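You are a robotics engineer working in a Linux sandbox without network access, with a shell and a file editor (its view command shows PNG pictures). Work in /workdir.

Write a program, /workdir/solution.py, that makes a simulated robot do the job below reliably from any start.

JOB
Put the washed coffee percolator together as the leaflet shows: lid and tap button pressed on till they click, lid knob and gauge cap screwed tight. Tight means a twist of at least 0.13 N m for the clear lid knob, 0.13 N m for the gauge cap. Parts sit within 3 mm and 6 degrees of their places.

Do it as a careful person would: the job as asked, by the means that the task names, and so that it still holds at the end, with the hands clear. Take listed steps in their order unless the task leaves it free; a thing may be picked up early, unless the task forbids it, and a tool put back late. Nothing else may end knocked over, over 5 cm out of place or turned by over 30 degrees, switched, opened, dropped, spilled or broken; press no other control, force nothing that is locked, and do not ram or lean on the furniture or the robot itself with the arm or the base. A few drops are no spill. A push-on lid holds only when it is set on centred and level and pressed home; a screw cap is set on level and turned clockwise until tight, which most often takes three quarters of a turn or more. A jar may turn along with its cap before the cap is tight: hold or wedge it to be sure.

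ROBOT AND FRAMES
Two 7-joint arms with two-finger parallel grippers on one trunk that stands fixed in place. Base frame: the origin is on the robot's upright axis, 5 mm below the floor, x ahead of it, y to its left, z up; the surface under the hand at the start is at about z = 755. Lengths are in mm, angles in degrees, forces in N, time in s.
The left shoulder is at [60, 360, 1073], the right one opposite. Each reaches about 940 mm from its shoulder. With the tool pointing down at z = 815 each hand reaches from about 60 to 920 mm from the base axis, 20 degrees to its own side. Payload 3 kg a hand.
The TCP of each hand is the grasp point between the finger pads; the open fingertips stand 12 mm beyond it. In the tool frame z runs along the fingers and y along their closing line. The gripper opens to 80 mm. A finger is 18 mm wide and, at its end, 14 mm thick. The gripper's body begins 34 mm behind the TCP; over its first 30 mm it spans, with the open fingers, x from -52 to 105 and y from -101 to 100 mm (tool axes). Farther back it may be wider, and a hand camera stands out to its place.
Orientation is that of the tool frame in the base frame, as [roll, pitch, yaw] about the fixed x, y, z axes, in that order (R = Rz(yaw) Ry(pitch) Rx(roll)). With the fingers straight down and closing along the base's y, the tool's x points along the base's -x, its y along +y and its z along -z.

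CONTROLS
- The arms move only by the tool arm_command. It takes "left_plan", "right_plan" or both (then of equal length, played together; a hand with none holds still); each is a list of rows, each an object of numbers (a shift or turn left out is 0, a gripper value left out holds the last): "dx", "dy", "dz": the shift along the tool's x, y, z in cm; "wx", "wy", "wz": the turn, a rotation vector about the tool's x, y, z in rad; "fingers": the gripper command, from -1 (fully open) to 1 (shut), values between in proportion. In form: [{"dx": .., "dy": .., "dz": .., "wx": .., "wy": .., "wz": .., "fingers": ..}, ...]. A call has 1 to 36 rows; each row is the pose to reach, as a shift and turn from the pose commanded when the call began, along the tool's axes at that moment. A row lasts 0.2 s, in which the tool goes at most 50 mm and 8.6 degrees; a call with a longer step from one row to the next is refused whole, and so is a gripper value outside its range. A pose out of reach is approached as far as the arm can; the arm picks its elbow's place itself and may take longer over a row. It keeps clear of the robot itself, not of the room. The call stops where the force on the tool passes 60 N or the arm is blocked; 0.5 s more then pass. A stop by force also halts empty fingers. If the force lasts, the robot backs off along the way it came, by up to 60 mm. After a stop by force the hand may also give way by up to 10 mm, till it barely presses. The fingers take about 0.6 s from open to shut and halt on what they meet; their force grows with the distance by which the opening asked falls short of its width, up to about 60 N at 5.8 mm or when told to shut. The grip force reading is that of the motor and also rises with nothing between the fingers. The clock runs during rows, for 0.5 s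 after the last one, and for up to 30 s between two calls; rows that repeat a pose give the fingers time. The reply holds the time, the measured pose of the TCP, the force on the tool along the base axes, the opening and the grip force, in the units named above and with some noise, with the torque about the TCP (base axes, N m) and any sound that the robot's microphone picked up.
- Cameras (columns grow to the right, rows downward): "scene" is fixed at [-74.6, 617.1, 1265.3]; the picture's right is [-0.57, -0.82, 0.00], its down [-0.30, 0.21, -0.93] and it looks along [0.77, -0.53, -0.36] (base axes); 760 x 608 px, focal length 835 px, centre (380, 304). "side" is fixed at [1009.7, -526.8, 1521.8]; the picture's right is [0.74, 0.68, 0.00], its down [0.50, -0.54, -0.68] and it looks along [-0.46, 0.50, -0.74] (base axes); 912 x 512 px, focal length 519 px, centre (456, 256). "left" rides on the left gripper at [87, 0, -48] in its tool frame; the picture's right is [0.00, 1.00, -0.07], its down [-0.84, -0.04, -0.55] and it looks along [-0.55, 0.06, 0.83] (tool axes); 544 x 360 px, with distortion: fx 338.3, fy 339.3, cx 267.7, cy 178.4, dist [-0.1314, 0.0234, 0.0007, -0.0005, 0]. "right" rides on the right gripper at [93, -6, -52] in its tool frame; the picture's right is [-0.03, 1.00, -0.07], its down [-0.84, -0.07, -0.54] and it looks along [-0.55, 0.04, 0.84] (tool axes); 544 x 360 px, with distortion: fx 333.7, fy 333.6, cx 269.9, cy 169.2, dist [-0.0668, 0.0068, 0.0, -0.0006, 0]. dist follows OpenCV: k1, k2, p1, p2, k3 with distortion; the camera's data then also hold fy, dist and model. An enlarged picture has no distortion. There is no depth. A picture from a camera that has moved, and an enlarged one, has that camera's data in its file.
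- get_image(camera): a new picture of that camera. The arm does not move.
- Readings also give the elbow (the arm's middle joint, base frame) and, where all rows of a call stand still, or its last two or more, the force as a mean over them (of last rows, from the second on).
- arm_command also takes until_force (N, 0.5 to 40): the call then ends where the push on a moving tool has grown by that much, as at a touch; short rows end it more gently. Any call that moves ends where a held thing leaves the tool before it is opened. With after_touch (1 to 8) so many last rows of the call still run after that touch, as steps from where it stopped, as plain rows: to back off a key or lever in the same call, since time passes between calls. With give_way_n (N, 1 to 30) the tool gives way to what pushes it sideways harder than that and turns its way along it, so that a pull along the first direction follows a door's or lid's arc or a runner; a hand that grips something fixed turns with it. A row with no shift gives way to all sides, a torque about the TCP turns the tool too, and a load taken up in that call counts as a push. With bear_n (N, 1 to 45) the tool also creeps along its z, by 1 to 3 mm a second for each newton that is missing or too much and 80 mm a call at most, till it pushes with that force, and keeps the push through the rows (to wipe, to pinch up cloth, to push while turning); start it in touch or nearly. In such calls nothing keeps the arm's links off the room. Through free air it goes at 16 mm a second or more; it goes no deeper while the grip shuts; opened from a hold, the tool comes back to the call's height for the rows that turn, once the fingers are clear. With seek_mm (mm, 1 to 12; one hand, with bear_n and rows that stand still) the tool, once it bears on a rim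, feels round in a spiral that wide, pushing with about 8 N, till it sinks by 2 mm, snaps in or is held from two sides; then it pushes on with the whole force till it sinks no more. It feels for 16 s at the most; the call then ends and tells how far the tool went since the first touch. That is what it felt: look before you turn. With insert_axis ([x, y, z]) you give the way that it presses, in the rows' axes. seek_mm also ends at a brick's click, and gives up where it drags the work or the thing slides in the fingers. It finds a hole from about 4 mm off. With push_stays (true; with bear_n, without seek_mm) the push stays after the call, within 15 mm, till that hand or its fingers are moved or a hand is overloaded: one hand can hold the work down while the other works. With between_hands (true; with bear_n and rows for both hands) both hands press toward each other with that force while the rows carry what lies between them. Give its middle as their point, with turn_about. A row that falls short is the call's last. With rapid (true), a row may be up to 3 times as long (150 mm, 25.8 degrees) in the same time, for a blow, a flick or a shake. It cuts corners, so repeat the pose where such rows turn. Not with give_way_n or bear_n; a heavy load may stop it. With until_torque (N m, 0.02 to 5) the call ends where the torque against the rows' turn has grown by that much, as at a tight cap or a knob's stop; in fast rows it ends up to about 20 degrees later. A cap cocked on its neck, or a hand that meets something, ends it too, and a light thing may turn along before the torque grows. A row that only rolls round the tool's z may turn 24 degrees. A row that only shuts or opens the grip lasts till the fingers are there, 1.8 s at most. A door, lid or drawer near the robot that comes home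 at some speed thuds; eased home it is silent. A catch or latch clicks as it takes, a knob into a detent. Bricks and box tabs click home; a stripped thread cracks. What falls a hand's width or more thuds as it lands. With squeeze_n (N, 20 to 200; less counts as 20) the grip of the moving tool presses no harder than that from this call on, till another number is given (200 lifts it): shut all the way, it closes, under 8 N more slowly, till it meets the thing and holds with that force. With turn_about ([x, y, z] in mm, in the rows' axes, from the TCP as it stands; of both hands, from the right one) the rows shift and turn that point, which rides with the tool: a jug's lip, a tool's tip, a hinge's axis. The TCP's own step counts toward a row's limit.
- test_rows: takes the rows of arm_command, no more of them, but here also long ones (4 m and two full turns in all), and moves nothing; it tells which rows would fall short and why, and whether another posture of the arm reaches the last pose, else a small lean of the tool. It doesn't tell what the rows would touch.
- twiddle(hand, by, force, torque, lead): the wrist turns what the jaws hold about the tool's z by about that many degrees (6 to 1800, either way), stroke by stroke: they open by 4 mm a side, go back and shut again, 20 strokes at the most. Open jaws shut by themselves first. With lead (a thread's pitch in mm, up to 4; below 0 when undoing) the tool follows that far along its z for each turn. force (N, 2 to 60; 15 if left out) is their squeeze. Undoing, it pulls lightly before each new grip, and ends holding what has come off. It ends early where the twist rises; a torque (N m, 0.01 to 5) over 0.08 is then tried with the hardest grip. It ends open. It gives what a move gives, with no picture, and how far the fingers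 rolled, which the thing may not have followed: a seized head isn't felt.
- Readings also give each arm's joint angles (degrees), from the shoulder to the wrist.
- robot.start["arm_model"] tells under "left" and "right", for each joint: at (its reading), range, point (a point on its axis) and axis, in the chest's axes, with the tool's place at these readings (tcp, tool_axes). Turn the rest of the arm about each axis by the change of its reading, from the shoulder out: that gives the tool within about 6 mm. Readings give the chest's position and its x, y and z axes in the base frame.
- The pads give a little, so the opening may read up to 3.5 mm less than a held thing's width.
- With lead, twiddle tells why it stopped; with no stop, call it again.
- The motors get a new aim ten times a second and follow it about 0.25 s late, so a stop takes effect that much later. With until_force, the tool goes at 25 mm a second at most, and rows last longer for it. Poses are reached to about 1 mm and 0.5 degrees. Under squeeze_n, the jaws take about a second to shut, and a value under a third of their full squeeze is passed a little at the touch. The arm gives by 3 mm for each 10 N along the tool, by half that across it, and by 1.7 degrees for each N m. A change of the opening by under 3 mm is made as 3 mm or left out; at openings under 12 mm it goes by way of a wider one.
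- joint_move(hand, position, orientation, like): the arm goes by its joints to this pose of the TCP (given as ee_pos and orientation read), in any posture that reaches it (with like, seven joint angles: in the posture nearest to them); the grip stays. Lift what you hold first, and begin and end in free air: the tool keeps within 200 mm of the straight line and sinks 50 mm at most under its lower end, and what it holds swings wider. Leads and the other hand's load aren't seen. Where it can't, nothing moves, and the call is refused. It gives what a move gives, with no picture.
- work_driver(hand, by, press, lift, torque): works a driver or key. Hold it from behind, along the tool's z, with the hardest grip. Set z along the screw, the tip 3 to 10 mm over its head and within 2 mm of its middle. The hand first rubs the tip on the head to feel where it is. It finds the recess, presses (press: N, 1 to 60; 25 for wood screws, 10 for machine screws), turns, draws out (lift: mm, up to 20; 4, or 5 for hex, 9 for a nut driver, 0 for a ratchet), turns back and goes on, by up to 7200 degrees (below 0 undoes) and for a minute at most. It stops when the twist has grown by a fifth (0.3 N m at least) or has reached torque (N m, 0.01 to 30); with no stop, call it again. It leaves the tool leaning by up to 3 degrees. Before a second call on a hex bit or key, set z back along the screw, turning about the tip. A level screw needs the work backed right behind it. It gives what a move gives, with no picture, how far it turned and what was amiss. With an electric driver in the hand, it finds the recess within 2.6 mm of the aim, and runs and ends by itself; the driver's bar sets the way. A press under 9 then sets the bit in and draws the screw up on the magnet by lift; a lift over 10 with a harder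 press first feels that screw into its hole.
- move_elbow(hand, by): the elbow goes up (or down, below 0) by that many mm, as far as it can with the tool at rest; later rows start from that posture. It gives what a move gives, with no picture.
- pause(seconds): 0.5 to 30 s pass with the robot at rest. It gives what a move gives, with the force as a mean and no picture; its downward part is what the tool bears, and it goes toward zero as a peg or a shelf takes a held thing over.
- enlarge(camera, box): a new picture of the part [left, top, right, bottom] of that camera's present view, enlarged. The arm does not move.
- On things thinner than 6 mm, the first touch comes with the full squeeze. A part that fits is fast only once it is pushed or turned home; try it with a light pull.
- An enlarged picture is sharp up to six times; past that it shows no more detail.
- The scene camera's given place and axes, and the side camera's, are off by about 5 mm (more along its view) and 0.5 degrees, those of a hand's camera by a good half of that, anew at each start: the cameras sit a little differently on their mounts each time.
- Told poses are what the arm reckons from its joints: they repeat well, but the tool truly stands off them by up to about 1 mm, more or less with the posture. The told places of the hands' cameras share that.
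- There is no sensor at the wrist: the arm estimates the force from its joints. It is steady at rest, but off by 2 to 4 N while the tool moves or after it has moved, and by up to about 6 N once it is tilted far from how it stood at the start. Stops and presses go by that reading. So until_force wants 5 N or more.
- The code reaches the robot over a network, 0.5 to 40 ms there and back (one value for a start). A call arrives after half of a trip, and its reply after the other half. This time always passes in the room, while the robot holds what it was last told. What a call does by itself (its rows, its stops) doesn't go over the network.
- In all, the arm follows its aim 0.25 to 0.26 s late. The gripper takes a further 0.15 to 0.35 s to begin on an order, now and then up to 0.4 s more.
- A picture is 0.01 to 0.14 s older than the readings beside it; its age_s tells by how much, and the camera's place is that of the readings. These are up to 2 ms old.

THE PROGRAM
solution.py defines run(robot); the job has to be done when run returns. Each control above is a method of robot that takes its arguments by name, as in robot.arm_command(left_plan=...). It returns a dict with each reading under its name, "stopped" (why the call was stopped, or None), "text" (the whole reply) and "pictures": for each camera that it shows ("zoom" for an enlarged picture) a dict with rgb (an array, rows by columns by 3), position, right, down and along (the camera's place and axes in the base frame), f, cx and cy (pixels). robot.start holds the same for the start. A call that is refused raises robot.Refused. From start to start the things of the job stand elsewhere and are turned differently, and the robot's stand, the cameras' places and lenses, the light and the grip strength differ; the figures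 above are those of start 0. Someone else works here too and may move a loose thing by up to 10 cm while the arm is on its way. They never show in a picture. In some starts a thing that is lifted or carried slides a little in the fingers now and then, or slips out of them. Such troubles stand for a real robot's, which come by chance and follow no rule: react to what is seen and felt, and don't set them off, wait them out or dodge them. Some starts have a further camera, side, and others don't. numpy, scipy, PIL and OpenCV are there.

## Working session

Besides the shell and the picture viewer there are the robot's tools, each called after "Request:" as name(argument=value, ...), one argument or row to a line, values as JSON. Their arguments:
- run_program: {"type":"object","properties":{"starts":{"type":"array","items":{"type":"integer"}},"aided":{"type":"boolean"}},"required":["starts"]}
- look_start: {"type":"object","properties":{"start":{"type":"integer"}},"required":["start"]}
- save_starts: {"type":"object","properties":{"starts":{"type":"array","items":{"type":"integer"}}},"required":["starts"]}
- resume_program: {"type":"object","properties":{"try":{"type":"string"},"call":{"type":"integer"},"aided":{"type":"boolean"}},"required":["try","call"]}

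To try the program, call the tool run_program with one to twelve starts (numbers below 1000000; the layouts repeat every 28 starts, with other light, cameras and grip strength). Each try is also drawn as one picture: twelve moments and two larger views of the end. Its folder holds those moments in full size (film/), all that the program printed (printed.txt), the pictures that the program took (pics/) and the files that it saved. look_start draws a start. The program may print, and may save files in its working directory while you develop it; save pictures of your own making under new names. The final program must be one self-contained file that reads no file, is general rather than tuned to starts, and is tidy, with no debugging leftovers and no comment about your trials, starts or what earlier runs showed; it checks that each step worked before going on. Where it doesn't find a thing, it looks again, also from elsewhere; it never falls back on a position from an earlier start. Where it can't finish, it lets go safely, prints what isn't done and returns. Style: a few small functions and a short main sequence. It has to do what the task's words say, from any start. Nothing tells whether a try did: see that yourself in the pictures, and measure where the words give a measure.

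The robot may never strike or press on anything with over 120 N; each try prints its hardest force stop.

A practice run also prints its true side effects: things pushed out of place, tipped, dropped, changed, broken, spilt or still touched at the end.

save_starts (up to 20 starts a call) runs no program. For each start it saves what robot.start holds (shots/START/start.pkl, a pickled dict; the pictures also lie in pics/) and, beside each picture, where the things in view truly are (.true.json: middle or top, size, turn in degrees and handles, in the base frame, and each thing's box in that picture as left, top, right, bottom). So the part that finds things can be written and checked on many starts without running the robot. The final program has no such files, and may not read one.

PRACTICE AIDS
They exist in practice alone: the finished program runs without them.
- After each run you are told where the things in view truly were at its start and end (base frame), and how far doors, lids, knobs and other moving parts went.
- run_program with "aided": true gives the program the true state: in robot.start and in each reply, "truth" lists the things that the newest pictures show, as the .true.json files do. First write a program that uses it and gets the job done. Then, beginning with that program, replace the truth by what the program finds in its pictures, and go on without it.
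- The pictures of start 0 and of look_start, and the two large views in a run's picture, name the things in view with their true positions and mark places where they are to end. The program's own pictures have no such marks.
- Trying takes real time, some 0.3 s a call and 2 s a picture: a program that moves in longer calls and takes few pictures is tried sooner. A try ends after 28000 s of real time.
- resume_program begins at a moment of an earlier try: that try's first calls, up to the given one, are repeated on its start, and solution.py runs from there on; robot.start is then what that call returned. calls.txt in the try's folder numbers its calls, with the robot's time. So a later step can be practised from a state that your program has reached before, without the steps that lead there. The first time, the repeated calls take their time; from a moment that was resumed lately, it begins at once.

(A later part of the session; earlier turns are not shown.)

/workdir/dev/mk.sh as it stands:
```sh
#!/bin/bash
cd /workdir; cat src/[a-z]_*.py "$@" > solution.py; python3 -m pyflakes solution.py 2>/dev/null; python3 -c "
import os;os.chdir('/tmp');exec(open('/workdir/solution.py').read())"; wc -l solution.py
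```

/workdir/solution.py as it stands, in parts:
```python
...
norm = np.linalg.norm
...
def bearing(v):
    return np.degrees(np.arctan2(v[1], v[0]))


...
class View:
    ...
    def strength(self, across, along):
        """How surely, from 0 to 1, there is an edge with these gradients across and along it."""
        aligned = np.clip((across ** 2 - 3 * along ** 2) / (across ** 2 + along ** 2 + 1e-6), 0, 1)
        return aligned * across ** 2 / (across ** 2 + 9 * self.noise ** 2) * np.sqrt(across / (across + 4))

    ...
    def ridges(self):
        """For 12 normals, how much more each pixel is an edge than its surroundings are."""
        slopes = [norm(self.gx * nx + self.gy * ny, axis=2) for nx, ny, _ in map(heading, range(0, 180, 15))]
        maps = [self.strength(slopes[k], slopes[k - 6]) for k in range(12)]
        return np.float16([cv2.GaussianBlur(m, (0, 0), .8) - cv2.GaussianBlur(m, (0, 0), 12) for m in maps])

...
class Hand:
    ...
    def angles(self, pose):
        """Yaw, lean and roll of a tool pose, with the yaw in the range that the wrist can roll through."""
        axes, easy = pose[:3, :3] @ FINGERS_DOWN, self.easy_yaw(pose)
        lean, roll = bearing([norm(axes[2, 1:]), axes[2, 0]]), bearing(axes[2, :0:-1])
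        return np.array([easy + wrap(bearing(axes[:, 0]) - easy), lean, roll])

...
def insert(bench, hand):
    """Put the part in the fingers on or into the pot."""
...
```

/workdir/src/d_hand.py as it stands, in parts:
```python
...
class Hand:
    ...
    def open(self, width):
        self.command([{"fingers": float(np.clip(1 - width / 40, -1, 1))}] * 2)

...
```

```bash
cd /workdir && cat src/f_plan.py; cat dev/dbg2.py
```

```text
# ------------------------------------------------------------------ planning

# Opposite corners of boxes in the left tool's frame that cover the gripper, and a finger with the way that it shuts.
# FOREARM: the middles of balls that cover it, along it and inward from the wrist.
GRIPPER = np.array([[(-22, -101, -100), (22, 101, -34)], [(-31, -55, -100), (31, 55, -37)],
                    [(-52, -20, -86), (0, 20, -40)], [(0, -22, -100), (106, 22, -48)],
                    [(-44, -44, -300), (44, 44, -100)], [(-62, 0, -145), (0, 68, -105)],
                    [(-12, -101, -122), (12, 0, -100)]])
FINGER = np.array([[(-9.5, -6, -4), (9.5, 14, 12)], [(-10, 0, -34), (10, 22, -4)]])
FOREARM = np.array([(0, 0), (0, 70), (-100, 55), (-200, 20)])
SLOPES = np.array([(0, 0, 1), (-.25, 0, 1), (-.6, 0, 1), (0, .3, 1), (0, -.3, 1)])
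PLAY, HOVER, CAREFUL = 14, 30, 15

# way: the tool's poses at the work, straight above it, and in free air. A risk under 1 is small.
Plan = namedtuple("Plan", "risk hand way")


def droop(lean):
    """How far below the grasp point the leaning fingertips reach."""
    return 12 * np.cos(np.radians(lean)) + 9.5 * abs(np.sin(np.radians(lean)))


def around(pose, held):
    """Tool poses all round a part's axis, with the part at pose and, in the tool's frame, at held."""
    return [pose @ frame(axes=turn(angle * UP)) @ inv(held) for angle in range(0, 360, 15)]


def grasps(bench, part, pose, lean, over=1.5):
    """Tool poses for taking a part that stands, lies or is upside down, with the fingertips so far over the ground."""
    shape = part.shape
    if 45 < tilt(pose) < 135:
        points = apply(pose, np.outer([max(shape.height - 14, .6 * shape.height), .6 * shape.height], UP))
        points[:, 2] = (points[:, 2] - 9).clip(apply(pose, shape.cloud)[:, 2].min() + over) + droop(lean)
        return [frame(point, attitude(bearing(pose[:3, 2]) + flip, lean))
                for point in points[:1 if lean else 2] for flip in (0, 180)]
    if tilt(pose) > 90:
        pose = flipped(shape, pose)
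    height = max(part.grip * bench.scale, droop(lean) + over)
    return around(pose, inv(frame(height * UP, attitude(180, lean))) @ frame(axes=bench.scale * np.eye(3)))


def strain(hand, pose):
    """How near a tool pose comes to the arm's limits; about 1 at them."""
    yaw, lean, roll = hand.angles(pose)
    wound, crossed = (yaw - hand.easy_yaw(pose)) / 145, min(pose[1, 3] * hand.sign, 0) / 170
    along, stretch = hand.forearm(pose)[1], hand.stretch(pose)
    hinge = np.cross(along, pose[:3, 2])
    bent = norm(hinge) + hinge @ unit(np.cross(UP, along))
    return (np.exp(np.minimum([(stretch - 10) / 6, -(stretch + 470) / 15, (.5 - bent) / .08], 16)).sum() + crossed ** 2
            + wound ** 10 + .1 * wound ** 2 + (lean / 50) ** 2 + (lean / 72) ** 12 + (roll / 30) ** 2 + hand.failures / 2)


def clearance(hand, tool, lifts, points, opening):
    """For each lift of the tool, the gap between the gripper and the nearest of the points."""
    finger = FINGER + opening / 2 * Y
    boxes = np.float32(np.vstack([GRIPPER * [1, hand.sign, 1], finger, finger * [1, -1, 1]]))
    middles = np.float32((tool[:3, 3] + lifts) @ tool[:3, :3])[:, None] + boxes.mean(1)
    x, y, z = (abs(row - middles[..., k, None]) - np.ptp(boxes, axis=1)[:, k, None] / 2
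               for k, row in enumerate(np.float32(tool[:3, :3].T @ points.T)))
    return np.maximum(np.maximum(x, y), z).min((1, 2), initial=99)


def arm_clearance(hand, tool, lifts, points):
    """The least gap between the forearm and the points over these lifts, softened since the arm picks its posture."""
    wrist, along = hand.forearm(tool)
    balls = wrist + FOREARM @ [along, hand.sign * unit(np.cross(tool[:3, 2], along))]
    return (cdist((balls + lifts[:, None]).reshape(-1, 3), points).min(initial=999) - 78 - 10 * hand.failures) / 4


def danger(*gaps):
    """The risk of passing things by these gaps."""
    overlaps = np.negative(gaps).clip(None, 20)
    return (np.exp(overlaps / 4) + overlaps.clip(0)).sum()


def plan(bench, hand, tools, opening, load=None, rise=HOVER):
    """The safest of these tool poses, with a way from it straight up by rise and then on into free air.

    load is the shape and pose of a part that is in the fingers on that way.
    """
    shape, pose = load or (None, None)
    points = bench.obstacles(but=shape)
    points = points[norm((points - tools[0][:3, 3])[:, :2], axis=1) < 300]
    summit, best = np.vstack(bench.percolator())[:, 2].max(), Plan(np.inf, hand, [])
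    for least, tool in sorted(((strain(hand, tool), tool) for tool in tools), key=first):
        if least >= best.risk:
            break
        belly = tool[2, 3] + (GRIPPER * tool[2, :3]).min(1).sum(1).min()
        lowest = min(belly - 25, tool[2, 3] - 37, apply(pose, shape.cloud)[:, 2].min() if load else np.inf)
        below = danger(belly - bench.pot[2, 3] - 3, *clearance(hand, tool, CENTRE[None], points, opening))
        for slope in SLOPES:
            if least + below + .1 * norm(slope[:2]) >= best.risk:
                continue
            lifts = rise * UP + np.linspace(0, max(summit + 25 - lowest - rise, 2) * slope, 7)
            way = [tool, shifted(tool, lifts[0]), shifted(tool, lifts[-1])]
            gaps = [clearance(hand, tool, lifts, points, opening).min(),
                    arm_clearance(hand, tool, np.vstack([CENTRE, lifts[:3]]), points)]
            if load:
                x, y, z = (apply(inv(pose), points - lifts[:, None]) - shape.middle).T
                gaps.append(np.maximum(np.hypot(x, y) - shape.radius, abs(z) - shape.height / 2).min())
            risk = max(least, strain(hand, way[2])) + below + danger(*gaps) + .1 * norm(slope[:2])
            best = min(best, Plan(risk, hand, way), key=first)
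    return best


def plan_insertion(bench, hand, load):
    """The way down to where a held part rests on the pot, or as far as the gripper has room."""
    part, held, _ = load
    pose, lifts = bench.place(part, part.rest - 3), grid([0], [0], np.arange(max(part.mouth - part.rest - 2, 1)))
    clear = clearance(hand, pose @ inv(held), lifts, apply(bench.place(part, 0), part.mark.cloud), part.width + PLAY)
    short = lifts[np.flatnonzero(clear < (6 if part.mark is RIM else 1)).max(initial=0)]
    pose = shifted(pose, short)
    rise = bench.place(part, part.mouth + 15)[2, 3] - pose[2, 3]
    return plan(bench, hand, around(pose, held), part.width + PLAY, (part.shape, pose), rise)


def plan_laying(bench, hand, load, spot):
    """The way to lay a part on its side at a spot, turned so that it can be taken from there to be stood up."""
    part, held, taken = load
    lean, options = hand.angles(taken @ inv(held))[1] + 70 * (tilt(taken) > 135), []
    for yaw, taker in product(range(0, 360, 30), bench.hands):
        cloud = apply(frame(axes=attitude(yaw, lean)) @ held, part.shape.cloud)
        tool = frame(spot - [*cloud.mean(0)[:2], cloud[:, 2].min()], attitude(yaw, lean))
        retake = grasps(bench, part, tool @ held, -41)[0]
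        options.append((strain(hand, tool) + strain(taker, retake), tool, taker, retake))
    plans = []
    for _, tool, taker, retake in sorted(options, key=first)[:5]:
        down, up = (plan(bench, either, [pose], part.width + PLAY, (part.shape, tool @ held), 20)
                    for either, pose in ((hand, tool), (taker, retake)))
        plans.append(down._replace(risk=down.risk + up.risk))
    return min(plans, key=first)


def plan_setting_down(bench, hand, load, elsewhere=True):
    """The way down to a free place on a tray."""
    part, held, taken = load
    shares = grid(*[np.linspace(.15, .85, 22)] * 2)
    spots = np.vstack([a + shares @ [b - a, d - a] for a, b, _, d in bench.trays])
    spots[:, 2] = bench.ground(spots)
    room = KDTree(bench.obstacles(but=part.shape)[:, :2]).query(spots[:, :2])[0]
    if elsewhere:
        room = np.minimum(room, part.shape.radius + norm(spots - taken[:3, 3], axis=1) / 3)
    plans = []
    for spot in spots[peaks(room - 50 * ((spots[:, 1] - bench.pot[1, 3]) * hand.sign < 0), spots, 4, 50)]:
        pose = frame(spot, bench.pot[:3, :3])
        plans.append(plan_laying(bench, hand, load, spot) if tilt(taken) > 45 else
                     plan(bench, hand, around(pose, held), part.width + PLAY, (part.shape, pose), 20))
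    return min(plans, key=first)


def plan_pick(bench, part, plan_next):
    """The hand and the grasp that are safest both for picking a part and for what follows.

    A small part that stands by a tray's rim may also be taken by its upper half.
    """
    pose, picks, plans = bench.loose[part.shape], [], []
    leans = (0, 3, 8, 16, 23, 29, 35) if tilt(pose) < 45 else (-45, -37, -25, 0, 24) if tilt(pose) < 135 else [-45]
    styles = [(lean, 1.5) for lean in leans]
    if tilt(pose) < 45 and 18 < part.shape.height < 30:
        styles += [(0, 10.5), (12, 10.5), (23, 10.5)]
    for hand, (lean, over) in product(bench.hands, styles):
        tools = grasps(bench, part, pose, lean, over)
        for group in [tools] if len(tools) > 2 else zip(tools):
            risk, _, way = plan(bench, hand, group, part.width + 9, (part.shape, pose))
            picks.append(Plan(risk + (over > 5), hand, way))
    for risk, hand, way in sorted(picks, key=first):
        if not plans or risk < min(map(first, plans)):
            plans.append(Plan(risk + plan_next(bench, hand, Load(part, inv(way[0]) @ pose, pose)).risk, hand, way))
    return min(plans, key=first)


def plan_slide(bench, part):
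    """The way for shut fingers onto a part's top, and the short shift that gives the part most room."""
    pose, others = bench.loose[part.shape], KDTree(bench.obstacles(but=part.shape))
    plans = [plan(bench, hand, grasps(bench, part, pose, lean, part.shape.height + 1), 0, (part.shape, pose))
             for hand, lean in product(bench.hands, (0, 12, 23))]
    shifts = [25 * heading(angle) for angle in range(0, 360, 15)]
    return min(plans, key=first), max(shifts, key=lambda shift: others.query(pose[:3, 3] + shift)[0])


def plan_handle(bench, hand, turned=0):
    """The way to the pot's handle on the hand's side, leaning as far from the pot as there is room."""
    point = apply(bench.pot, 92 * heading(turned - HANDLE * hand.sign) + 177 * UP)
    tools = [frame(point, attitude(bearing(bench.pot[:3, 3] - point), lean)) for lean in (52, 42, 32)]
    return min((plan(bench, hand, [tool], 74) for tool in tools), key=lambda planned: max(planned.risk, 3))


def pot_shifts(bench, margin=70):
    """The shifts after which the pot stands clear of all else, and by that margin between the trays."""
    others, skin = KDTree(bench.surroundings()), np.vstack(bench.percolator())[::3]
    shifts = [length * heading(angle) for length in range(35, 145, 15) for angle in range(0, 360, 10)]
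    return [shift for shift in shifts if bench.inset(bench.pot[:3, 3] + shift) > margin
            and all(others.query(skin + share * shift, distance_upper_bound=11)[0].min() > 10 for share in (1, .6))]


# ---------------- dev instrumentation
import pickle, time, sys, traceback
np.set_printoptions(precision=2, suppress=True, linewidth=200)
MAXA=5; TRUTH={}; ST=dict(n=0,t=0,k=0,bench=None); LOG=open('log.txt','w'); FITS=open('fits.pkl','wb'); JL=open('joints.txt','w')
NM={LID:'percolator lid',STEM:'pump stem',BASKET:'coffee basket',SPREADER:'spreader plate',TUBE:'gauge tube',BUTTON:'tap button',KNOB:'clear lid knob',COLLAR:'brass collar',CAP:'gauge cap',SPRING:'basket spring'}
SN={v:k for k,v in list(globals().items()) if isinstance(v,Shape)}
def log(*a): print('#%d t%.0f'%(ST['n'],ST['t']),*a,file=LOG,flush=True)
def tr(shape):
    t=TRUTH.get(NM.get(shape)); return '' if not t else 'true %s tilt %s z%s yaw %s'%(t['centre'],t.get('tilt'),t.get('foot_top_z'),t.get('yaw'))
class Spy:
    def __init__(s,robot):
        s.robot=robot; s.start=robot.start; s.Refused=robot.Refused; s.see(robot.start)
    def see(s,r):
        ST['t']=r.get('t',ST['t'])
        for t in r.get('truth') or []: TRUTH[t['name']]=t
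    def __getattr__(s,name):
        def call(**k):
            r=getattr(s.robot,name)(**k); ST['n']+=1; s.see(r)
            if name=='arm_command':
                side='left' if 'left_plan' in k else 'right'; o={a:b for a,b in k.items() if 'plan' not in a and a!='insert_axis'}
                ex=[l[:130] for l in r['text'].split('\n') if not l.startswith(('left_','right_','chest','t:','stops so')) and 'joints allow' not in l and 'hardest press' not in l and 'head pan' not in l]
                if o or ex or set(k[side+'_plan'][0])=={'wz','dz'} and len(k[side+'_plan'])==1: log('  ',side,o,np.array(r[side+'_ee_pos']),'yaw %.0f'%wrap(r[side+'_orientation'][2]-180),'F',r[side+'_force'],'Tz',r[side+'_ft_torque'][2],'w',r[side+'_gripper_width'],ex or '')
                print([ST['n'],side,*[list(r[side+q]) for q in('_ee_pos','_orientation','_joint angles','_elbow')],'leant' in r['text']],file=JL,flush=True)
                if abs(r[side+'_joint angles'][2])>100 and 'squeeze_n' in k: log('  swung',side,r[side+'_joint angles'])
            if name=='joint_move': log('  joint_move',k['hand'],r[k['hand']+'_joint angles'],r['stopped'])
            return r
        return call
def pack(v): return dict(rgb=cv2.imencode('.png',v.rgb)[1],f=v.f,centre=v.centre,camera=v.camera,open=cv2.imencode('.png',v.open)[1],side=v.hand.side)
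_fit=fit
def fit(views,shape,pose,freedom,about=None):
    p,f=_fit(views,shape,pose,freedom,about); who=sys._getframe(1).f_code.co_name
    if who in('<listcomp>','<dictcomp>','fit_resting'): who=sys._getframe(2).f_code.co_name
    if who=='see_load': ST.setdefault('fs',[]).append(f)
    if who not in('search','vet'):
        A=np.eye(3) if about is None else about[:3,:3]
        if who!='see_load' or ST.get('last')!=ST['n']:
            ST['last']=ST['n']; pickle.dump((ST['n'],who,SN[shape],[pack(v) for v in views],pose,freedom,about,p,f),FITS); FITS.flush()
            log(' fit',who,SN[shape],f,'d',(apply(p,shape.middle)-apply(pose,shape.middle))@A,'at',apply(p,shape.middle).round(1),'tilt %.1f'%tilt(p),tr(shape))
    return p,f
def spy(name,after):
    f=globals()[name]
    def g(*a,**k):
        r=f(*a,**k); after(r,*a); return r
    globals()[name]=g
def showplan(tag):
    def a(r,*_):
        if sys._getframe(2).f_code.co_name not in('plan_pick','risk','remedies'): log(' ',tag,r.hand.side,'risk %.2f'%r.risk,r.way[0][:3,3],r.hand.angles(r.way[0]),'up',(r.way[2]-r.way[0])[:3,3].round())
    return a
for n in('plan_pick','plan_insertion','plan_setting_down'): spy(n,showplan(n))
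spy('search',lambda r,b,st,sh,ti: log(' search',SN[sh],'%.2f'%r[0],*([apply(r[1],sh.middle).round(),'tilt %.0f'%tilt(r[1])] if r[1] is not None else []),tr(sh)))
spy('carry_pot',lambda r,b,a,s: log(' carried pot',a,s))
spy('see_load',lambda r,b,h: log(' load',r[1][:3,3],'swing %.1f'%np.degrees(np.arctan2(r[1][0,2],-r[1][2,2])),'at',apply(h.pose@r[1],r[0].shape.middle).round(1),'H',np.array(ST['fs'][-6:]).mean(1)))
spy('slide',lambda r,*a: log(' slid',a[3],tr(COLLAR)))
def potlog(r,b,*_):
    t=TRUTH.get('coffee percolator'); log(' pot',b.pot[:3,3],'S %.3f face %.1f'%(b.scale,bearing(b.pot[:3,0])),*(['true',(np.array(t['centre'])-25.4*b.scale*heading(t['yaw']-90))[:2],t['foot_top_z'][0],wrap(t['yaw']-90)] if t else []))
spy('check_pot',potlog)
spy('tray_rose',lambda r,*a: log(' tray_rose',r))
_rem=remedies
def remedies(b,p,k):
    r=list(_rem(b,p,k)); log(' remedies',[('%.1f'%min(k,99),f.func.__name__[:5],f.args[1].name[-6:] if f.args[1] else f.args[2][:2].round().tolist()) for k,f in r]); return r
_mount=mount
def mount(b,part,again):
    if again>=MAXA: raise SystemExit("too many attempts")
    log('==',part.name,'again' if again else '')
    pickle.dump(dict(pot=b.pot,leaflet=b.backdrop[0][[0,1,2,-1,-2,len(LEAFLET)//2]],trays=b.trays,fitted=len(b.fitted),loose={SN[k]:v for k,v in b.loose.items()},surveys=b.surveys,hands=[(h.mount,h.bias) for h in b.hands]),open('state%d.pkl'%ST['n'],'wb'))
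    try: _mount(b,part,again)
    except Trouble as e: log('!! TROUBLE',e,'@',[f.name for f in traceback.extract_tb(e.__traceback__)][2:],tr(part.shape)); raise
    log(' done',tr(part.shape))
_run=run
def run(robot):
    t0=time.process_time()
    try: _run(Spy(robot))
    except SystemExit as e: print(e)
    print('t',ST['t'],'calls',ST['n'],'cpu %.0f'%(time.process_time()-t0))
```

```bash
cd /workdir && cat src/g_work.py
```

```text
# ------------------------------------------------------------------ handling

def close_up(hand, shape, pose):
    return hand.look(apply(pose, shape.middle), 20 + max(35, shape.radius, norm(pose[:2, 2]) * shape.height / 2))


def see_part(bench, views, part, pose, ground):
    """Where exactly a part rests. If it shows in each view but not in the very same place, the last view counts."""
    spread = 3 if tilt(pose) < 45 else 5
    seen, found = fit_resting(views, part.shape, pose, spread, ground)
    if found.mean() < .33 or found[-1] < .28:
        for view in views:
            seen, found = fit_resting([view], part.shape, pose, spread, ground)
            bench.confirm(found[0] > .45 or not view.shown(apply(pose, part.shape.cloud)),
                          apply(pose, part.shape.middle), f"the {part.name} is not where it was seen")
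    return seen


def take_hold(bench, hand, way, part, pose, ground):
    """Come down on a part, looking for it on the way, and grip it. In a tight place the fingers open less."""
    room = clearance(hand, way[0], CENTRE[None], bench.surroundings(but=part.shape), part.width)[0]
    hand.open(part.width * bench.scale + np.clip(room, 6, PLAY))
    bench.enter(hand, way)
    climb, views = (way[2] - way[1])[:3, 3], []
    for height in 130, 0:
        hand.move(shifted(way[1], climb * min(1, height / climb[2])), step=CAREFUL)
        views.append(close_up(hand, part.shape, pose))
    seen = see_part(bench, views, part, pose, ground)
    tool = seen @ inv(pose) @ way[0]
    hand.move(shifted(tool, (HOVER - 3) * UP))
    bench.snags.append(apply(tool, 7 * UP + np.outer([-1, 1], (hand.width / 2 + 7) * Y)))
    hand.reach(tool, part.name, 9 if part.shape is SPRING else 4)
    bench.snags.clear()
    hand.shut(45 if tilt(pose) < 45 else 60)
    bench.confirm(-5.5 < hand.width - part.width * bench.scale < 1.2,
                  apply(pose, part.shape.middle), f"the fingers missed the {part.name}")
    held = inv(hand.pose) @ seen
    return Load(part, shifted(held, -held[1, 3] * Y), seen)


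def see_load(bench, hand):
    """See with both cameras whether the part has slid in the fingers."""
    part, held, _ = hand.load
    views = [close_up(either, part.shape, hand.pose @ held) for either in (hand, bench.other(hand))]
    slid = [*[frame(axes=turn(angle * Y)) @ held for angle in (0, -5, 5, -10, 10)], held @ frame(-14 * UP)]
    fits = [fit(views, part.shape, hand.pose @ held, [.4, .2, .5, .2, .3], about=hand.pose),
            *[fit(views, part.shape, hand.pose @ start, [2.5, .3, 3, .5, 1.5], about=hand.pose) for start in slid]]
    pose, found = fits[np.argmax([found.mean() + .06 * (k == 0) for k, (_, found) in enumerate(fits)])]
    need(found.max() > .25, f"the {part.name} has shifted in the fingers")
    return hand.load._replace(held=inv(hand.pose) @ pose)


def see_site(bench, hand):
    """How far the held part's place lies off where it was expected. If it is hidden, the other camera must see it."""
    part, held, _ = hand.load
    site = bench.place(part, 0)
    for either in hand, bench.other(hand):
        view = close_up(either, part.mark, site)
        view.cover(apply(hand.pose @ held, part.shape.cloud))
        hand.mask_fingers(view)
        seen, found = fit([view], part.mark, site, [1.5, 1.5, 1])
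        if found[0] > .25:
            return (seen - site)[:3, 3] * (either is hand)
    raise Trouble(f"the place for the {part.name} does not show")


def tray_rose(before, after, spots):
    """Whether the green at these spots of one view shows higher up in the other."""
    was, matches = before.colours(spots), {}
    for rise in range(-4, 25, 2):
        now = after.colours(spots + rise * UP)
        shown = was.any(1) & now.any(1)
        matches[rise] = np.corrcoef(was[shown] @ GREEN, now[shown] @ GREEN)[0, 1] if shown.sum() > 200 else 0
    return max(matches.values()) > .8 and max(matches, key=matches.get) > 10


def try_lifting(hand):
    """Raise the part in the fingers a little, and put it back if the tray comes up with it."""
    (part, held, taken), start, views = hand.load, hand.pose, []
    for pose in start, shifted(start, 20 * UP):
        hand.move(pose, step=10)
        views.append(hand.look())
        hand.mask_fingers(views[-1])
        views[-1].cover(apply(hand.pose @ held, part.shape.cloud))
    if tray_rose(*views, taken[:3, 3] + grid(range(-90, 91, 3), range(-90, 91, 3), [5])):
        hand.feel(start)
        release(hand)
        raise Stuck(f"the {part.name} is stuck fast in the tray's rim")


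def pick(bench, part, planned):
    """Take a loose part and lift it into free air."""
    (risk, hand, way), pose = planned, bench.loose[part.shape]
    need(risk < 25, f"the {part.name} cannot be reached safely")
    hand.load = take_hold(bench, hand, way, part, pose, bench.ground(pose[:3, 3]))
    del bench.loose[part.shape]
    if any(abs(depth(corners, pose[:3, 3])) < part.shape.radius + 15 for corners in bench.trays):
        try_lifting(hand)
    else:
        hand.move(shifted(hand.pose, 20 * UP), step=10)
    hand.leave()
    return hand


def upright_at(hand, base):
    """The tool pose at which the part in the fingers stands upright on the point base."""
    pose = hand.pose @ hand.load.held
    return frame(base, between(pose[:3, 2], UP)) @ frame(-pose[:3, 3]) @ hand.pose


def release(hand):
    hand.load = None
    if hand.width > .5:
        hand.open(hand.width + 12)
    hand.leave()


def set_down(bench, hand, elsewhere):
    """Put the part in the fingers on a tray."""
    way = plan_setting_down(bench, hand, hand.load, elsewhere).way
    bench.enter(hand, way)
    hand.move(way[1], step=CAREFUL)
    hand.feel(shifted(way[0], -2 * UP))
    bench.loose[hand.load.part.shape] = way[0] @ hand.load.held
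    release(hand)


def let_go(bench):
    """Put down what the hands carry, and take them off the work."""
    for hand in bench.in_turn():
        with suppress(Trouble):
            if hand.load and hand.width > 4:
                hand.leave()
                set_down(bench, hand, elsewhere=False)
        with suppress(Trouble):
            release(hand)
            bench.park(but=bench.other(hand))
        hand.unwind(bench.parked(hand))


def lower(hand, base, limit):
    """Lower the held part onto the point base, with the tool no lower than limit; tells whether it got there.

    After a touch it goes straight on, so that a chamfer can guide it.
    """
    goal = upright_at(hand, base)
    bottom = max(goal[2, 3], limit)
    for _ in range(3):
        hand.feel(shifted(goal, (bottom - goal[2, 3]) * UP))
        if (hand.pose @ hand.load.held)[2, 3] < base[2] + 6:
            return True
        goal = hand.pose
    return False


def insert(bench, hand):
    """Put the part in the fingers on or into the pot."""
    gripped = hand.load
    part, way = gripped.part, plan_insertion(bench, hand, gripped).way
    end = (way[0] @ gripped.held)[:3, 3]
    onlooker, target = bench.other(hand), apply(way[1] @ gripped.held, part.shape.middle)
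    bench.enter(hand, way)
    with suppress(Trouble):
        onlooker.move(onlooker.aimed(target, np.clip(165 - target[0] / 6, 60, 90), 42, 400))
    bench.brought, hand.sounds, onlooker.sounds = part, [], []
    for by_sight, nudge in (True, 0), (False, 0), (True, 0), (True, 1.5), (True, -1.5):
        hand.move(way[1], step=CAREFUL)
        need(hand.width > part.width - 7, f"the {part.name} slipped out")
        hand.load = see_load(bench, hand) if by_sight else gripped
        off = see_site(bench, hand) + nudge * heading(hand.yaw)
        hand.settle(upright_at(hand, bench.place(part, part.mouth + 5)[:3, 3] + off))
        if lower(hand, end + off, way[0][2, 3] - 3):
            return release(hand)
    raise Trouble(f"the {part.name} does not go on")


def carry_pot(bench, angle, shift):
    """Lift the open pot a little by its rim, turn and shift it, and set it down.

    Its far side stays on the table, so that side has to trail.
    """
    path = [shifted(bench.pot @ frame(axes=turn(share * angle * UP)), share * shift) @ inv(bench.pot)
            for share in np.linspace(0, 1, 16)]
    plans = []
    for hand, side, lean in product(bench.hands, (-1, 1), (0, 20)):
        held = inv(frame(apply(bench.pot, 204 * UP) + 66.6 * bench.scale * side * Y, attitude(0, lean))) @ bench.pot
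        tools = [(max(strain(hand, step @ tool) for step in path[::5]), tool) for tool in around(bench.pot, held)
                 if (tool - bench.pot)[:3, 3] @ shift >= 45 * norm(shift)]
        for risk, tool in sorted(tools, key=first)[:4]:
            start, end = (plan(bench, hand, [step @ tool], 24) for step in (path[0], shifted(path[-1], -shift)))
            plans.append((risk + start.risk + end.risk, hand, start.way, end.way))
    _, hand, way, way_back = min(plans, key=first)
    hand.open(24)
    bench.enter(hand, way)
    hand.reach(way[0], "pot's rim")
    hand.shut(60)
    hand.way = [shifted(pose, shift) for pose in way_back]
    hand.move(*[shifted(step @ way[0], 8 * UP) for step in path])
    hand.feel(path[-1] @ way[0])
    bench.pot = path[-1] @ bench.pot
    release(hand)
    check_pot(bench)


def face_pot(bench):
    """Turn the open pot till its tap faces the robot and its handle can be held, and bring it within easy reach."""
    def amiss(shift):
        """By how much the shifted pot stands too far from a shoulder, or its tap juts out over the table."""
        far = max(norm((bench.pot[:3, 3] + shift - hand.shoulder)[:2]) for hand in bench.hands)
        return max(0, far - 835, -bench.inset(apply(bench.pot, AT_TAP) + shift))

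    for _ in range(5 * (bench.top is RIM)):
        off = wrap(188 - bearing(bench.pot[:3, 0]))
        if abs(off) > 32 or off > 6 and plan_handle(bench, bench.hands[0], turned=-8).risk > 4:
            carry_pot(bench, np.clip(off, -85, 85), CENTRE)
        elif amiss(CENTRE) > 10:
            shifts = [shift for shift in pot_shifts(bench) if amiss(shift) < amiss(CENTRE) - 10]
            if shifts:
                carry_pot(bench, 0, min(shifts, key=lambda shift: 20 * amiss(shift) + norm(shift) + abs(shift[1])))


def move_aside(bench, part):
    set_down(bench, pick(bench, part, plan_pick(bench, part, plan_setting_down)), elsewhere=True)


def slide(bench, part, planned, shift):
    """Slide a low part along, with the shut fingers on its top."""
    _, hand, way = planned
    hand.shut(40)
    bench.enter(hand, way)
    hand.move(way[1], step=CAREFUL)
    hand.feel(way[0])
    hand.bear(8, shift)
    bench.loose[part.shape], bench.snags = shifted(bench.loose[part.shape], shift), []
    hand.leave()


def remedies(bench, part, present):
    """What may lessen the present risk of taking a part, with the risk that remains: to move it, a neighbour or the pot."""
    pose = bench.loose[part.shape]

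    def risk(**changes):
        trial = copy(bench)
        vars(trial).update(changes)
        return plan_pick(trial, part, plan_insertion if tilt(pose) < 45 else plan_setting_down).risk + 1.5

    if tilt(pose) > 45:
        yield risk(), partial(move_aside, bench, part)
    elif part.shape is COLLAR:
        planned, shift = plan_slide(bench, part)
        there = {**bench.loose, COLLAR: shifted(pose, shift)}
        yield risk(loose=there, snags=[]) + planned.risk / 2, partial(slide, bench, part, planned, shift)
    for other in PARTS:
        if other.shape in bench.loose and 0 < norm((bench.loose[other.shape] - pose)[:3, 3]) < 180:
            rest = {shape: at for shape, at in bench.loose.items() if shape is not other.shape}
            yield (risk(loose=rest) + plan_pick(bench, other, plan_setting_down).risk + 1,
                   partial(move_aside, bench, other))
    for margin, bother in (70, 2.5), (22, 12):
        shifts = np.array(pot_shifts(bench, margin))
        if bench.top is RIM and len(shifts) and bother < present:
            for shift in shifts[peaks(norm((bench.pot - pose)[:3, 3] + shifts, axis=1), shifts, 5, 55)]:
                yield risk(pot=shifted(bench.pot, shift)) + bother, partial(carry_pot, bench, 0, shift)


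def fetch(bench, part):
    """Bring a loose part to its place, making room first where that helps."""
    for rounds_left in range(4, -1, -1):
        planned = plan_pick(bench, part, plan_insertion)
        options = list(remedies(bench, part, planned.risk)) if planned.risk > 4 and rounds_left else []
        if not options or min(map(first, options)) > planned.risk:
            break
        min(options, key=first)[1]()
    insert(bench, pick(bench, part, planned))


# ------------------------------------------------------------------ fastening

TIGHT = .13


def hold_lid(bench, hand):
    """Bear on the lid with shut fingers, from the hand's side, so that it cannot turn with the knob."""
    point = apply(bench.pot, 220 * UP) + 62 * bench.scale * heading(105 * hand.sign)
    way = plan(bench, hand, [frame(point, attitude(-75 * hand.sign, 66))], 0).way
    hand.shut(40)
    bench.enter(hand, way)
    hand.reach(shifted(way[0], 8 * UP), "lid")
    need(hand.feel(shifted(way[0], -8 * UP)), "the lid is not felt in its place")
    hand.bear(30, push_stays=True)


def hold_handle(bench, hand):
    """Hold the pot by the handle on the hand's side, so that it cannot turn or tip."""
    way = plan_handle(bench, hand).way
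    hand.open(74)
    bench.enter(hand, way)
    hand.move(way[1], step=CAREFUL)
    hand.reach(way[0], "pot's handle")
    hand.shut(45)
    need(hand.width > 40, "the fingers missed the pot's handle")


def resists(hand, idle):
    """Turn on in small steps; tells whether their twist rises well over the one asked."""
    twists = []
    while len(twists) < 5 or len(twists) < 8 and sum(twists[-3:]) > 3 * TIGHT:
        hand.twist(4, 5)
        twists.append(hand.torque - idle)
        if sum(twists[-3:]) > 7 * TIGHT:
            return True
    return False


def screw(hand, stroke):
    """Turn what the fingers hold, stroke by stroke, till it is tight."""
    idle, start, width = [hand.torque], hand.yaw, hand.width
    for _ in range(2000 // stroke):
        stopped = hand.twist(hand.yaw - start + stroke, 8, stroke * .007, until_torque=.3)
        hand.open(width + 11)
        idle.append(hand.torque)
        hand.twist(hand.yaw - start, 22)
        idle.append(hand.torque)
        hand.shut(45)
        need(abs(hand.width - width) < 4, "the fingers lost their hold")
        if stopped and resists(hand, np.median(idle)):
            return
    raise Trouble("the thread does not get tight")


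def fasten(bench, part):
    """Press or screw home a part that has been set on, while the other hand steadies the pot."""
    pose, stroke, plans = bench.place(part, part.rest), {KNOB: 90, CAP: 56}.get(part.shape, 0), []
    for hand in bench.hands[part.shape is CAP:]:
        tools = [tool for lean in (0, 23, 34) for tool in grasps(bench, part, pose, lean)]
        if stroke:
            yaw = -105 * hand.sign if part.shape is KNOB else bearing((bench.pot - pose)[:3, 3])
            tools = [frame(tools[0][:3, 3], attitude(yaw + stroke / 2))]
        risk, _, way = plan(bench, hand, tools, part.width + PLAY)
        plans.append((risk + part.site.any() * plan_handle(bench, bench.other(hand)).risk, hand, way))
    _, hand, way = min(plans, key=first)
    helper = bench.other(hand)
    if part.shape is KNOB:
        hold_lid(bench, helper)
    take_hold(bench, hand, way, part, pose, pose[2, 3])
    if part.site.any():
        hold_handle(bench, helper)
    if stroke:
        screw(hand, stroke)
    else:
        hand.bear(45)
    let_go(bench)
    need(stroke or re.search("snap|click", " ".join(hand.sounds + helper.sounds)), f"the {part.name} did not click")


# ------------------------------------------------------------------ the job

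def shows_at(bench, part, height, slack=5):
    """Whether a part is seen in its place at that height, by one hand's camera or else the other's."""
    pose = bench.place(part, height)
    middle = apply(pose, part.shape.middle)
    for hand in sorted(bench.hands, key=lambda hand: norm(hand.at - middle)):
        bench.park(but=hand)
        hand.move(hand.aimed(middle, 30, *((-10, 250) if part.mark is RIM else (5, 450 - height))))
        seen, found = fit([close_up(hand, part.shape, pose)], part.shape, pose, [1, 1, 2])
        if found[0] > (.3 if part.shape is KNOB else .39) and norm(seen[:3, 3] - pose[:3, 3]) < slack:
            return True
    return False


def mount(bench, part, attempt):
    """One attempt at a step of the leaflet."""
    check_pot(bench)
    perhaps_there = bench.brought is part and attempt % 4 < 3
    if not (perhaps_there and any(shows_at(bench, part, height) for height in {part.rest, part.seat})):
        if attempt or part.shape not in bench.loose:
            survey(bench, part)
        need(part.shape in bench.loose, f"the {part.name} is not to be seen")
        face_pot(bench)
        fetch(bench, part)
    if part.fastened:
        check_pot(bench)
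        fasten(bench, part)
        check_pot(bench)
    need(shows_at(bench, part, part.seat, min(3 + attempt, 5)), f"the {part.name} does not show in its place")
    bench.fitted.append(part)
    bench.misses.clear()
    for hand in bench.hands:
        hand.failures = 0


def size_up(bench, _attempt):
    views = find_pot(bench) + calibrate(bench)
    find_front(bench, views)
    find_leaflet(bench, views)
    bench.middle = bench.pot[:3, 3]


def persist(bench, step, *arguments):
    """Do a step, and after trouble let go and try again. Tells whether it worked."""
    for attempt in range(8):
        try:
            step(bench, *arguments, attempt)
            return True
        except Trouble as trouble:
            print(f"Trouble: {trouble}")
            let_go(bench)
            if isinstance(trouble, Stuck):
                break
    return False


def run(robot):
    bench = Bench(robot)
    if persist(bench, size_up) and all(persist(bench, mount, part) for part in PARTS):
        print("The percolator is put together.")
    else:
        print("Not done:", ", ".join(part.name for part in PARTS[len(bench.fitted):]))
    let_go(bench)
```

```bash
cd /workdir && dmesg 2>&1 | tail -20; for s in 165 166 167 172 174 179 181 182 183 184 191; do echo "== $s $(stat -c %y runs/055_start$s/state30.pkl | cut -c12-19) $(stat -c %y runs/055_start$s/log.txt | cut -c12-19) $(tail -n 1 runs/055_start$s/log.txt | cut -c1-80)"; done; cat runs/055_start216/printed.txt; ls -la runs/055_start165/pics | tail -4; ls -la --time-style=full-iso runs/055_start216/pics | sed -n 78,90p; python3 -c "
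from PIL import Image; import glob
print(Image.open(sorted(glob.glob('runs/055_start165/pics/*.png'))[-1]).size)"; cat dev/sv2.py
```

```text
bash: line 531: dmesg: command not found
== 165 14:49:19 14:49:26 #32 t40  pot [685.6    2.03 745.22] S 0.978 face 171.0 true [685.54   2.11] 746.
== 166 14:48:19 14:50:17 #58 t60  search BASKET 0.29 [ 649. -170.  767.] tilt 0 true [649.0, -170.0, 767.
== 167 14:48:19 14:50:14 #58 t60  search BASKET 0.29 [761. 219. 778.] tilt 0 true [759.0, 220.0, 777.0] t
== 172 14:49:13 14:49:20 #32 t40  pot [497.84 -65.22 753.44] S 0.985 face 179.5 true [497.03 -65.  ] 753.
== 174 14:49:28 14:49:33 #32 t41  pot [745.84 104.24 753.91] S 0.959 face -159.0 true [745.74 104.73] 754
== 179 14:48:12 14:50:09 #58 t59  search BASKET 0.27 [542. 371. 782.] tilt 0 true [541.0, 370.0, 783.0] t
== 181 14:49:21 14:49:28 #32 t40  pot [768.51  93.71 759.91] S 0.993 face 169.0 true [768.77  94.19] 758.
== 182 14:48:26 14:59:34 #58 t60  search BASKET 0.35 [624. 299. 769.] tilt 0 true [624.0, 299.0, 768.0] t
== 183 14:47:22 14:48:14 #58 t61  search STEM 0.00 [729. 410. 832.] tilt 0 true [478.0, 276.0, 772.0] til
== 184 14:47:25 14:48:30 #58 t60  search STEM 0.00 [882. 415. 829.] tilt 0 true [660.0, 453.0, 763.0] til
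== 191 14:47:25 14:59:32 #58 t59  search CAP 0.30 [679. 463. 775.] tilt 0 true [677.0, 464.0, 775.0] tilt
Trouble: something is in the way of the tap button
The percolator is put together.
t 1430.8 calls 759 cpu 239
-rw-r--r-- 1 agent agent    194 Jan  1  1970 065_zoom.json
-rw-r--r-- 1 agent agent 236556 Jan  1  1970 065_zoom.png
-rw-r--r-- 1 agent agent    193 Jan  1  1970 066_zoom.json
-rw-r--r-- 1 agent agent 240692 Jan  1  1970 066_zoom.png
-rw-r--r-- 1 agent agent    196 1970-01-01 00:00:00.000000000 +0000 064_zoom.json
-rw-r--r-- 1 agent agent 302103 1970-01-01 00:00:00.000000000 +0000 064_zoom.png
-rw-r--r-- 1 agent agent    196 1970-01-01 00:00:00.000000000 +0000 065_zoom.json
-rw-r--r-- 1 agent agent 304619 1970-01-01 00:00:00.000000000 +0000 065_zoom.png
-rw-r--r-- 1 agent agent    194 1970-01-01 00:00:00.000000000 +0000 066_zoom.json
-rw-r--r-- 1 agent agent 307152 1970-01-01 00:00:00.000000000 +0000 066_zoom.png
-rw-r--r-- 1 agent agent    195 1970-01-01 00:00:00.000000000 +0000 086_zoom.json
-rw-r--r-- 1 agent agent 245265 1970-01-01 00:00:00.000000000 +0000 086_zoom.png
-rw-r--r-- 1 agent agent    194 1970-01-01 00:00:00.000000000 +0000 087_zoom.json
-rw-r--r-- 1 agent agent 330817 1970-01-01 00:00:00.000000000 +0000 087_zoom.png
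-rw-r--r-- 1 agent agent    196 1970-01-01 00:00:00.000000000 +0000 091_zoom.json
-rw-r--r-- 1 agent agent 251093 1970-01-01 00:00:00.000000000 +0000 091_zoom.png
-rw-r--r-- 1 agent agent    197 1970-01-01 00:00:00.000000000 +0000 092_zoom.json
(544, 358)
"""all surveys of a logged run: yields bench, stations, truth"""
import sys; sys.path.insert(0,'/workdir/dev')
from sv import *
def surveys(run,which=None):
    S=sorted((int(f.split('state')[1][:-4]),f) for f in glob.glob('/workdir/runs/%s/state*.pkl'%run))
    L=open('/workdir/runs/%s/log.txt'%run).read()
    ends=sorted({int(n) for n in re.findall(r'#(\d+) t\d+ +search',L)})
    P=pictures(run); groups=[]; i=0
    while i+5<=len(P):
        if all(norm(np.subtract(P[i]['position'],p['position']))<2 for p in P[i:i+5]): groups.append(P[i:i+5]); i+=4
        i+=1
    for k,n in enumerate(ends):
        if which is not None and k not in which: continue
        f=[f for m,f in S if m<n][-1]; b=load(f.split('runs/')[1]); d=pickle.load(open(f,'rb'))
        b.middle=pickle.load(open(S[0][1],'rb'))['pot'][:3,3]; b.trays=pickle.load(open(S[1][1],'rb'))['trays']
        for h,(m,bias) in zip(b.hands,d['hands']): h.mount,h.bias=m,bias
        stations=[]
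        for j,g in enumerate(groups[4*k:4*k+4]):
            h=b.hands[j//2]; stations.append([View(dict(p,rgb=cv2.imread(p['file'])[...,::-1].copy()),h) for p in g])
            h.pose=stations[-1][0].given@inv(h.camera); h.width=80 if k==0 else 30; h.mask_fingers(*stations[-1])
        for view,cloud in product(sum(stations,[]),b.percolator()+b.backdrop): view.cover(cloud)
        true={m[0]:(np.array(eval(m[1])),float(m[2])) for m in re.findall(r'#%d t\d+ +search (\w+) .*true (\[.*?\]) tilt (\d+)'%n,L)}
        yield b,stations,true
```

```bash
cd /workdir && cp -r src /tmp/src_055 && cat > /tmp/e.py <<'E'
import sys; sys.path.insert(0,'dev'); from sub import sub
sub('c','''
# ------------------------------------------------------------------ seeing

class View:
''','''

# ------------------------------------------------------------------ seeing

# Gradients and edge maps are kept as whole multiples of this, to save memory.
GRAIN = np.float32(1 / 127)


class View:
''')
sub('c','''        self.gx, self.gy = (cv2.Sobel(smooth, -1, dx, 1 - dx) / 8 for dx in (1, 0))
        self.noise = max(.25, np.percentile(np.sqrt((self.gx ** 2 + self.gy ** 2).sum(2)), 25))
''','''        gx, gy = (cv2.Sobel(smooth, -1, dx, 1 - dx) / 8 for dx in (1, 0))
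        self.gradients = np.int16(np.rint([gx / GRAIN, gy / GRAIN]))
        self.noise = max(.25, np.percentile(np.sqrt((gx ** 2 + gy ** 2).sum(2)), 25))
''')
sub('c','''cv2.INTER_CUBIC) for g in (self.gx, self.gy))''','''cv2.INTER_CUBIC) * GRAIN for g in self.gradients)''')
sub('c','''        slopes = [norm(self.gx * nx + self.gy * ny, axis=2) for nx, ny, _ in map(heading, range(0, 180, 15))]
        maps = [self.strength(slopes[k], slopes[k - 6]) for k in range(12)]
        return np.float16([cv2.GaussianBlur(m, (0, 0), .8) - cv2.GaussianBlur(m, (0, 0), 12) for m in maps])
''','''        gx, gy = self.gradients * GRAIN
        slopes = [norm(gx * nx + gy * ny, axis=2) for nx, ny, _ in map(heading, range(0, 180, 15))]
        maps = (self.strength(slopes[k], slopes[k - 6]) / GRAIN for k in range(12))
        return np.int8([np.rint(cv2.GaussianBlur(m, (0, 0), .8) - cv2.GaussianBlur(m, (0, 0), 12)) for m in maps])
''')
sub('c','''np.float32(self.ridges[np.rint(bearing(normals.T) / 15).astype(int) % 12, row, col])''','''self.ridges[np.rint(bearing(normals.T) / 15).astype(int) % 12, row, col] * GRAIN''')
sub('d','''
# ------------------------------------------------------------------ hands''','''

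# ------------------------------------------------------------------ hands''')
E
python3 /tmp/e.py; dev/mk.sh; grep -n "gx\b" dev/*.py | head; OMP_NUM_THREADS=1 python3 dev/mem.py 055_start216; awk 'length>120{print FILENAME":"FNR": "length}' src/*.py; python3 -m pycodestyle --max-line-length=120 solution.py 2>&1 | head
```

```text
1448 solution.py
dev/sp.py:6:    g=np.sqrt((view.gx**2+view.gy**2).sum(2)); g=g**2/(g**2+36*view.noise**2+16); k=view.f*7/480
dev/t5.py:13:            slopes = [norm(v.gx * nx + v.gy * ny, axis=2) for nx, ny, _ in map(heading, range(0, 180, 15))]
dev/vis0.py:20:        gx,gy=(cv2.remap(np.ascontiguousarray(s.grad[...,k:k+3]),q,None,cv2.INTER_CUBIC) for k in(0,3))
dev/vis0.py:22:        a=((gx*nx+gy*ny)**2).sum(2); b=((gx*ny-gy*nx)**2).sum(2); m=np.sqrt(a)
dev/vis0.py:24:        peak=(c>l)&(c>=r)&((gx*nx+gy*ny).sum(2)[:,1:-1]*sign[:,None]>=0)
start peak 11 now 11 cpu 0.0
import peak 85 now 84 cpu 0.3
views peak 171 now 155 cpu 0.7
ridges peak 243 now 202 cpu 4.5
search 0.386 [ 669.5 -415.4  762.2] peak 243 now 221 cpu 9.6
search 0.910 [586.1 203.6 762.2] peak 243 now 223 cpu 12.5
search 0.000 [801.8  21.3 780.5] peak 243 now 225 cpu 97.8
search 0.322 [672.5  91.5 762.5] peak 249 now 239 cpu 102.1
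search 0.420 [673.5 224.4 762. ] peak 253 now 242 cpu 105.4
search 0.413 [ 461.7 -423.6  762.7] peak 254 now 244 cpu 108.4
search 0.212 [ 521.4 -454.7  761.8] peak 254 now 237 cpu 110.2
CacheInfo(hits=81121, misses=3961, maxsize=5000, currsize=3961)
src/d_hand.py:87: 123
src/f_plan.py:52: 122
src/g_work.py:241: 124
python3.13: No module named pycodestyle
```

```bash
cd /workdir && cat > /tmp/e.py <<'E'
import sys; sys.path.insert(0,'dev'); from sub import sub
sub('d','''        angles = Rotation.from_matrix(goal[:3, :3]).as_euler("xyz", degrees=True)
''','''        angles = Rotation.from_matrix(goal[:3, :3]).as_euler("xyz", degrees=True).tolist()
''')
sub('d','orientation=angles.tolist(),','orientation=angles,')
sub('f','''    return (np.exp(np.minimum([(stretch - 10) / 6, -(stretch + 470) / 15, (.5 - bent) / .08], 16)).sum() + crossed ** 2
            + wound ** 10 + .1 * wound ** 2 + (lean / 50) ** 2 + (lean / 72) ** 12 + (roll / 30) ** 2 + hand.failures / 2)
''','''    limits = np.exp(np.minimum([(stretch - 10) / 6, -(stretch + 470) / 15, (.5 - bent) / .08], 16)).sum()
    wrist = wound ** 10 + .1 * wound ** 2 + (lean / 50) ** 2 + (lean / 72) ** 12 + (roll / 30) ** 2
    return limits + wrist + crossed ** 2 + hand.failures / 2
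''')
sub('g','''    """What may lessen the present risk of taking a part, with the risk that remains: to move it, a neighbour or the pot."""
''','''    """Ways to make a part safer to take, by moving it, a neighbour or the pot, each with the risk that remains."""
''')
E
python3 /tmp/e.py; dev/mk.sh; awk 'length>120{print FILENAME":"FNR": "length}' solution.py; grep -n -B3 "^# -----" solution.py | grep -v "^--" | cut -c1-60 | head -50; grep -nE "truth|open\(.[a-z]*\.|pickle|print" solution.py | cut -c1-120; cp solution.py /tmp/solution_056.py
```

```text
1449 solution.py
37-        raise Trouble(otherwise)
38-
39-
40:# -------------------------------------------------------
172-        return rows[~self.inside(rows[:, None, :3] + uni
173-
174-
175:# ------------------------------------------------------
227-         Part("tap button", BUTTON, 18, 25, AT_TAP, TAP,
228-
229-
230:# ------------------------------------------------------
407-
408-
409-
410:# ------------------------------------------------------
573-        return self.zoom(pixel / size, np.clip(lens["f"]
574-
575-
576:# ------------------------------------------------------
833-                view.cover(apply(pose, shape.cloud))
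834-
835-
836:# ------------------------------------------------------
1029-            and all(others.query(skin + share * shift, 
1030-
1031-
1032:# -----------------------------------------------------
1304-    insert(bench, pick(bench, part, planned))
1305-
1306-
1307:# -----------------------------------------------------
1383-    need(stroke or re.search("snap|click", " ".join(han
1384-
1385-
1386:# -----------------------------------------------------
1053:    hand.open(part.width * bench.scale + np.clip(room, 6, PLAY))
1145:        hand.open(hand.width + 12)
1436:            print(f"Trouble: {trouble}")
1446:        print("The percolator is put together.")
1448:        print("Not done:", ", ".join(part.name for part in PARTS[len(bench.fitted):]))
```

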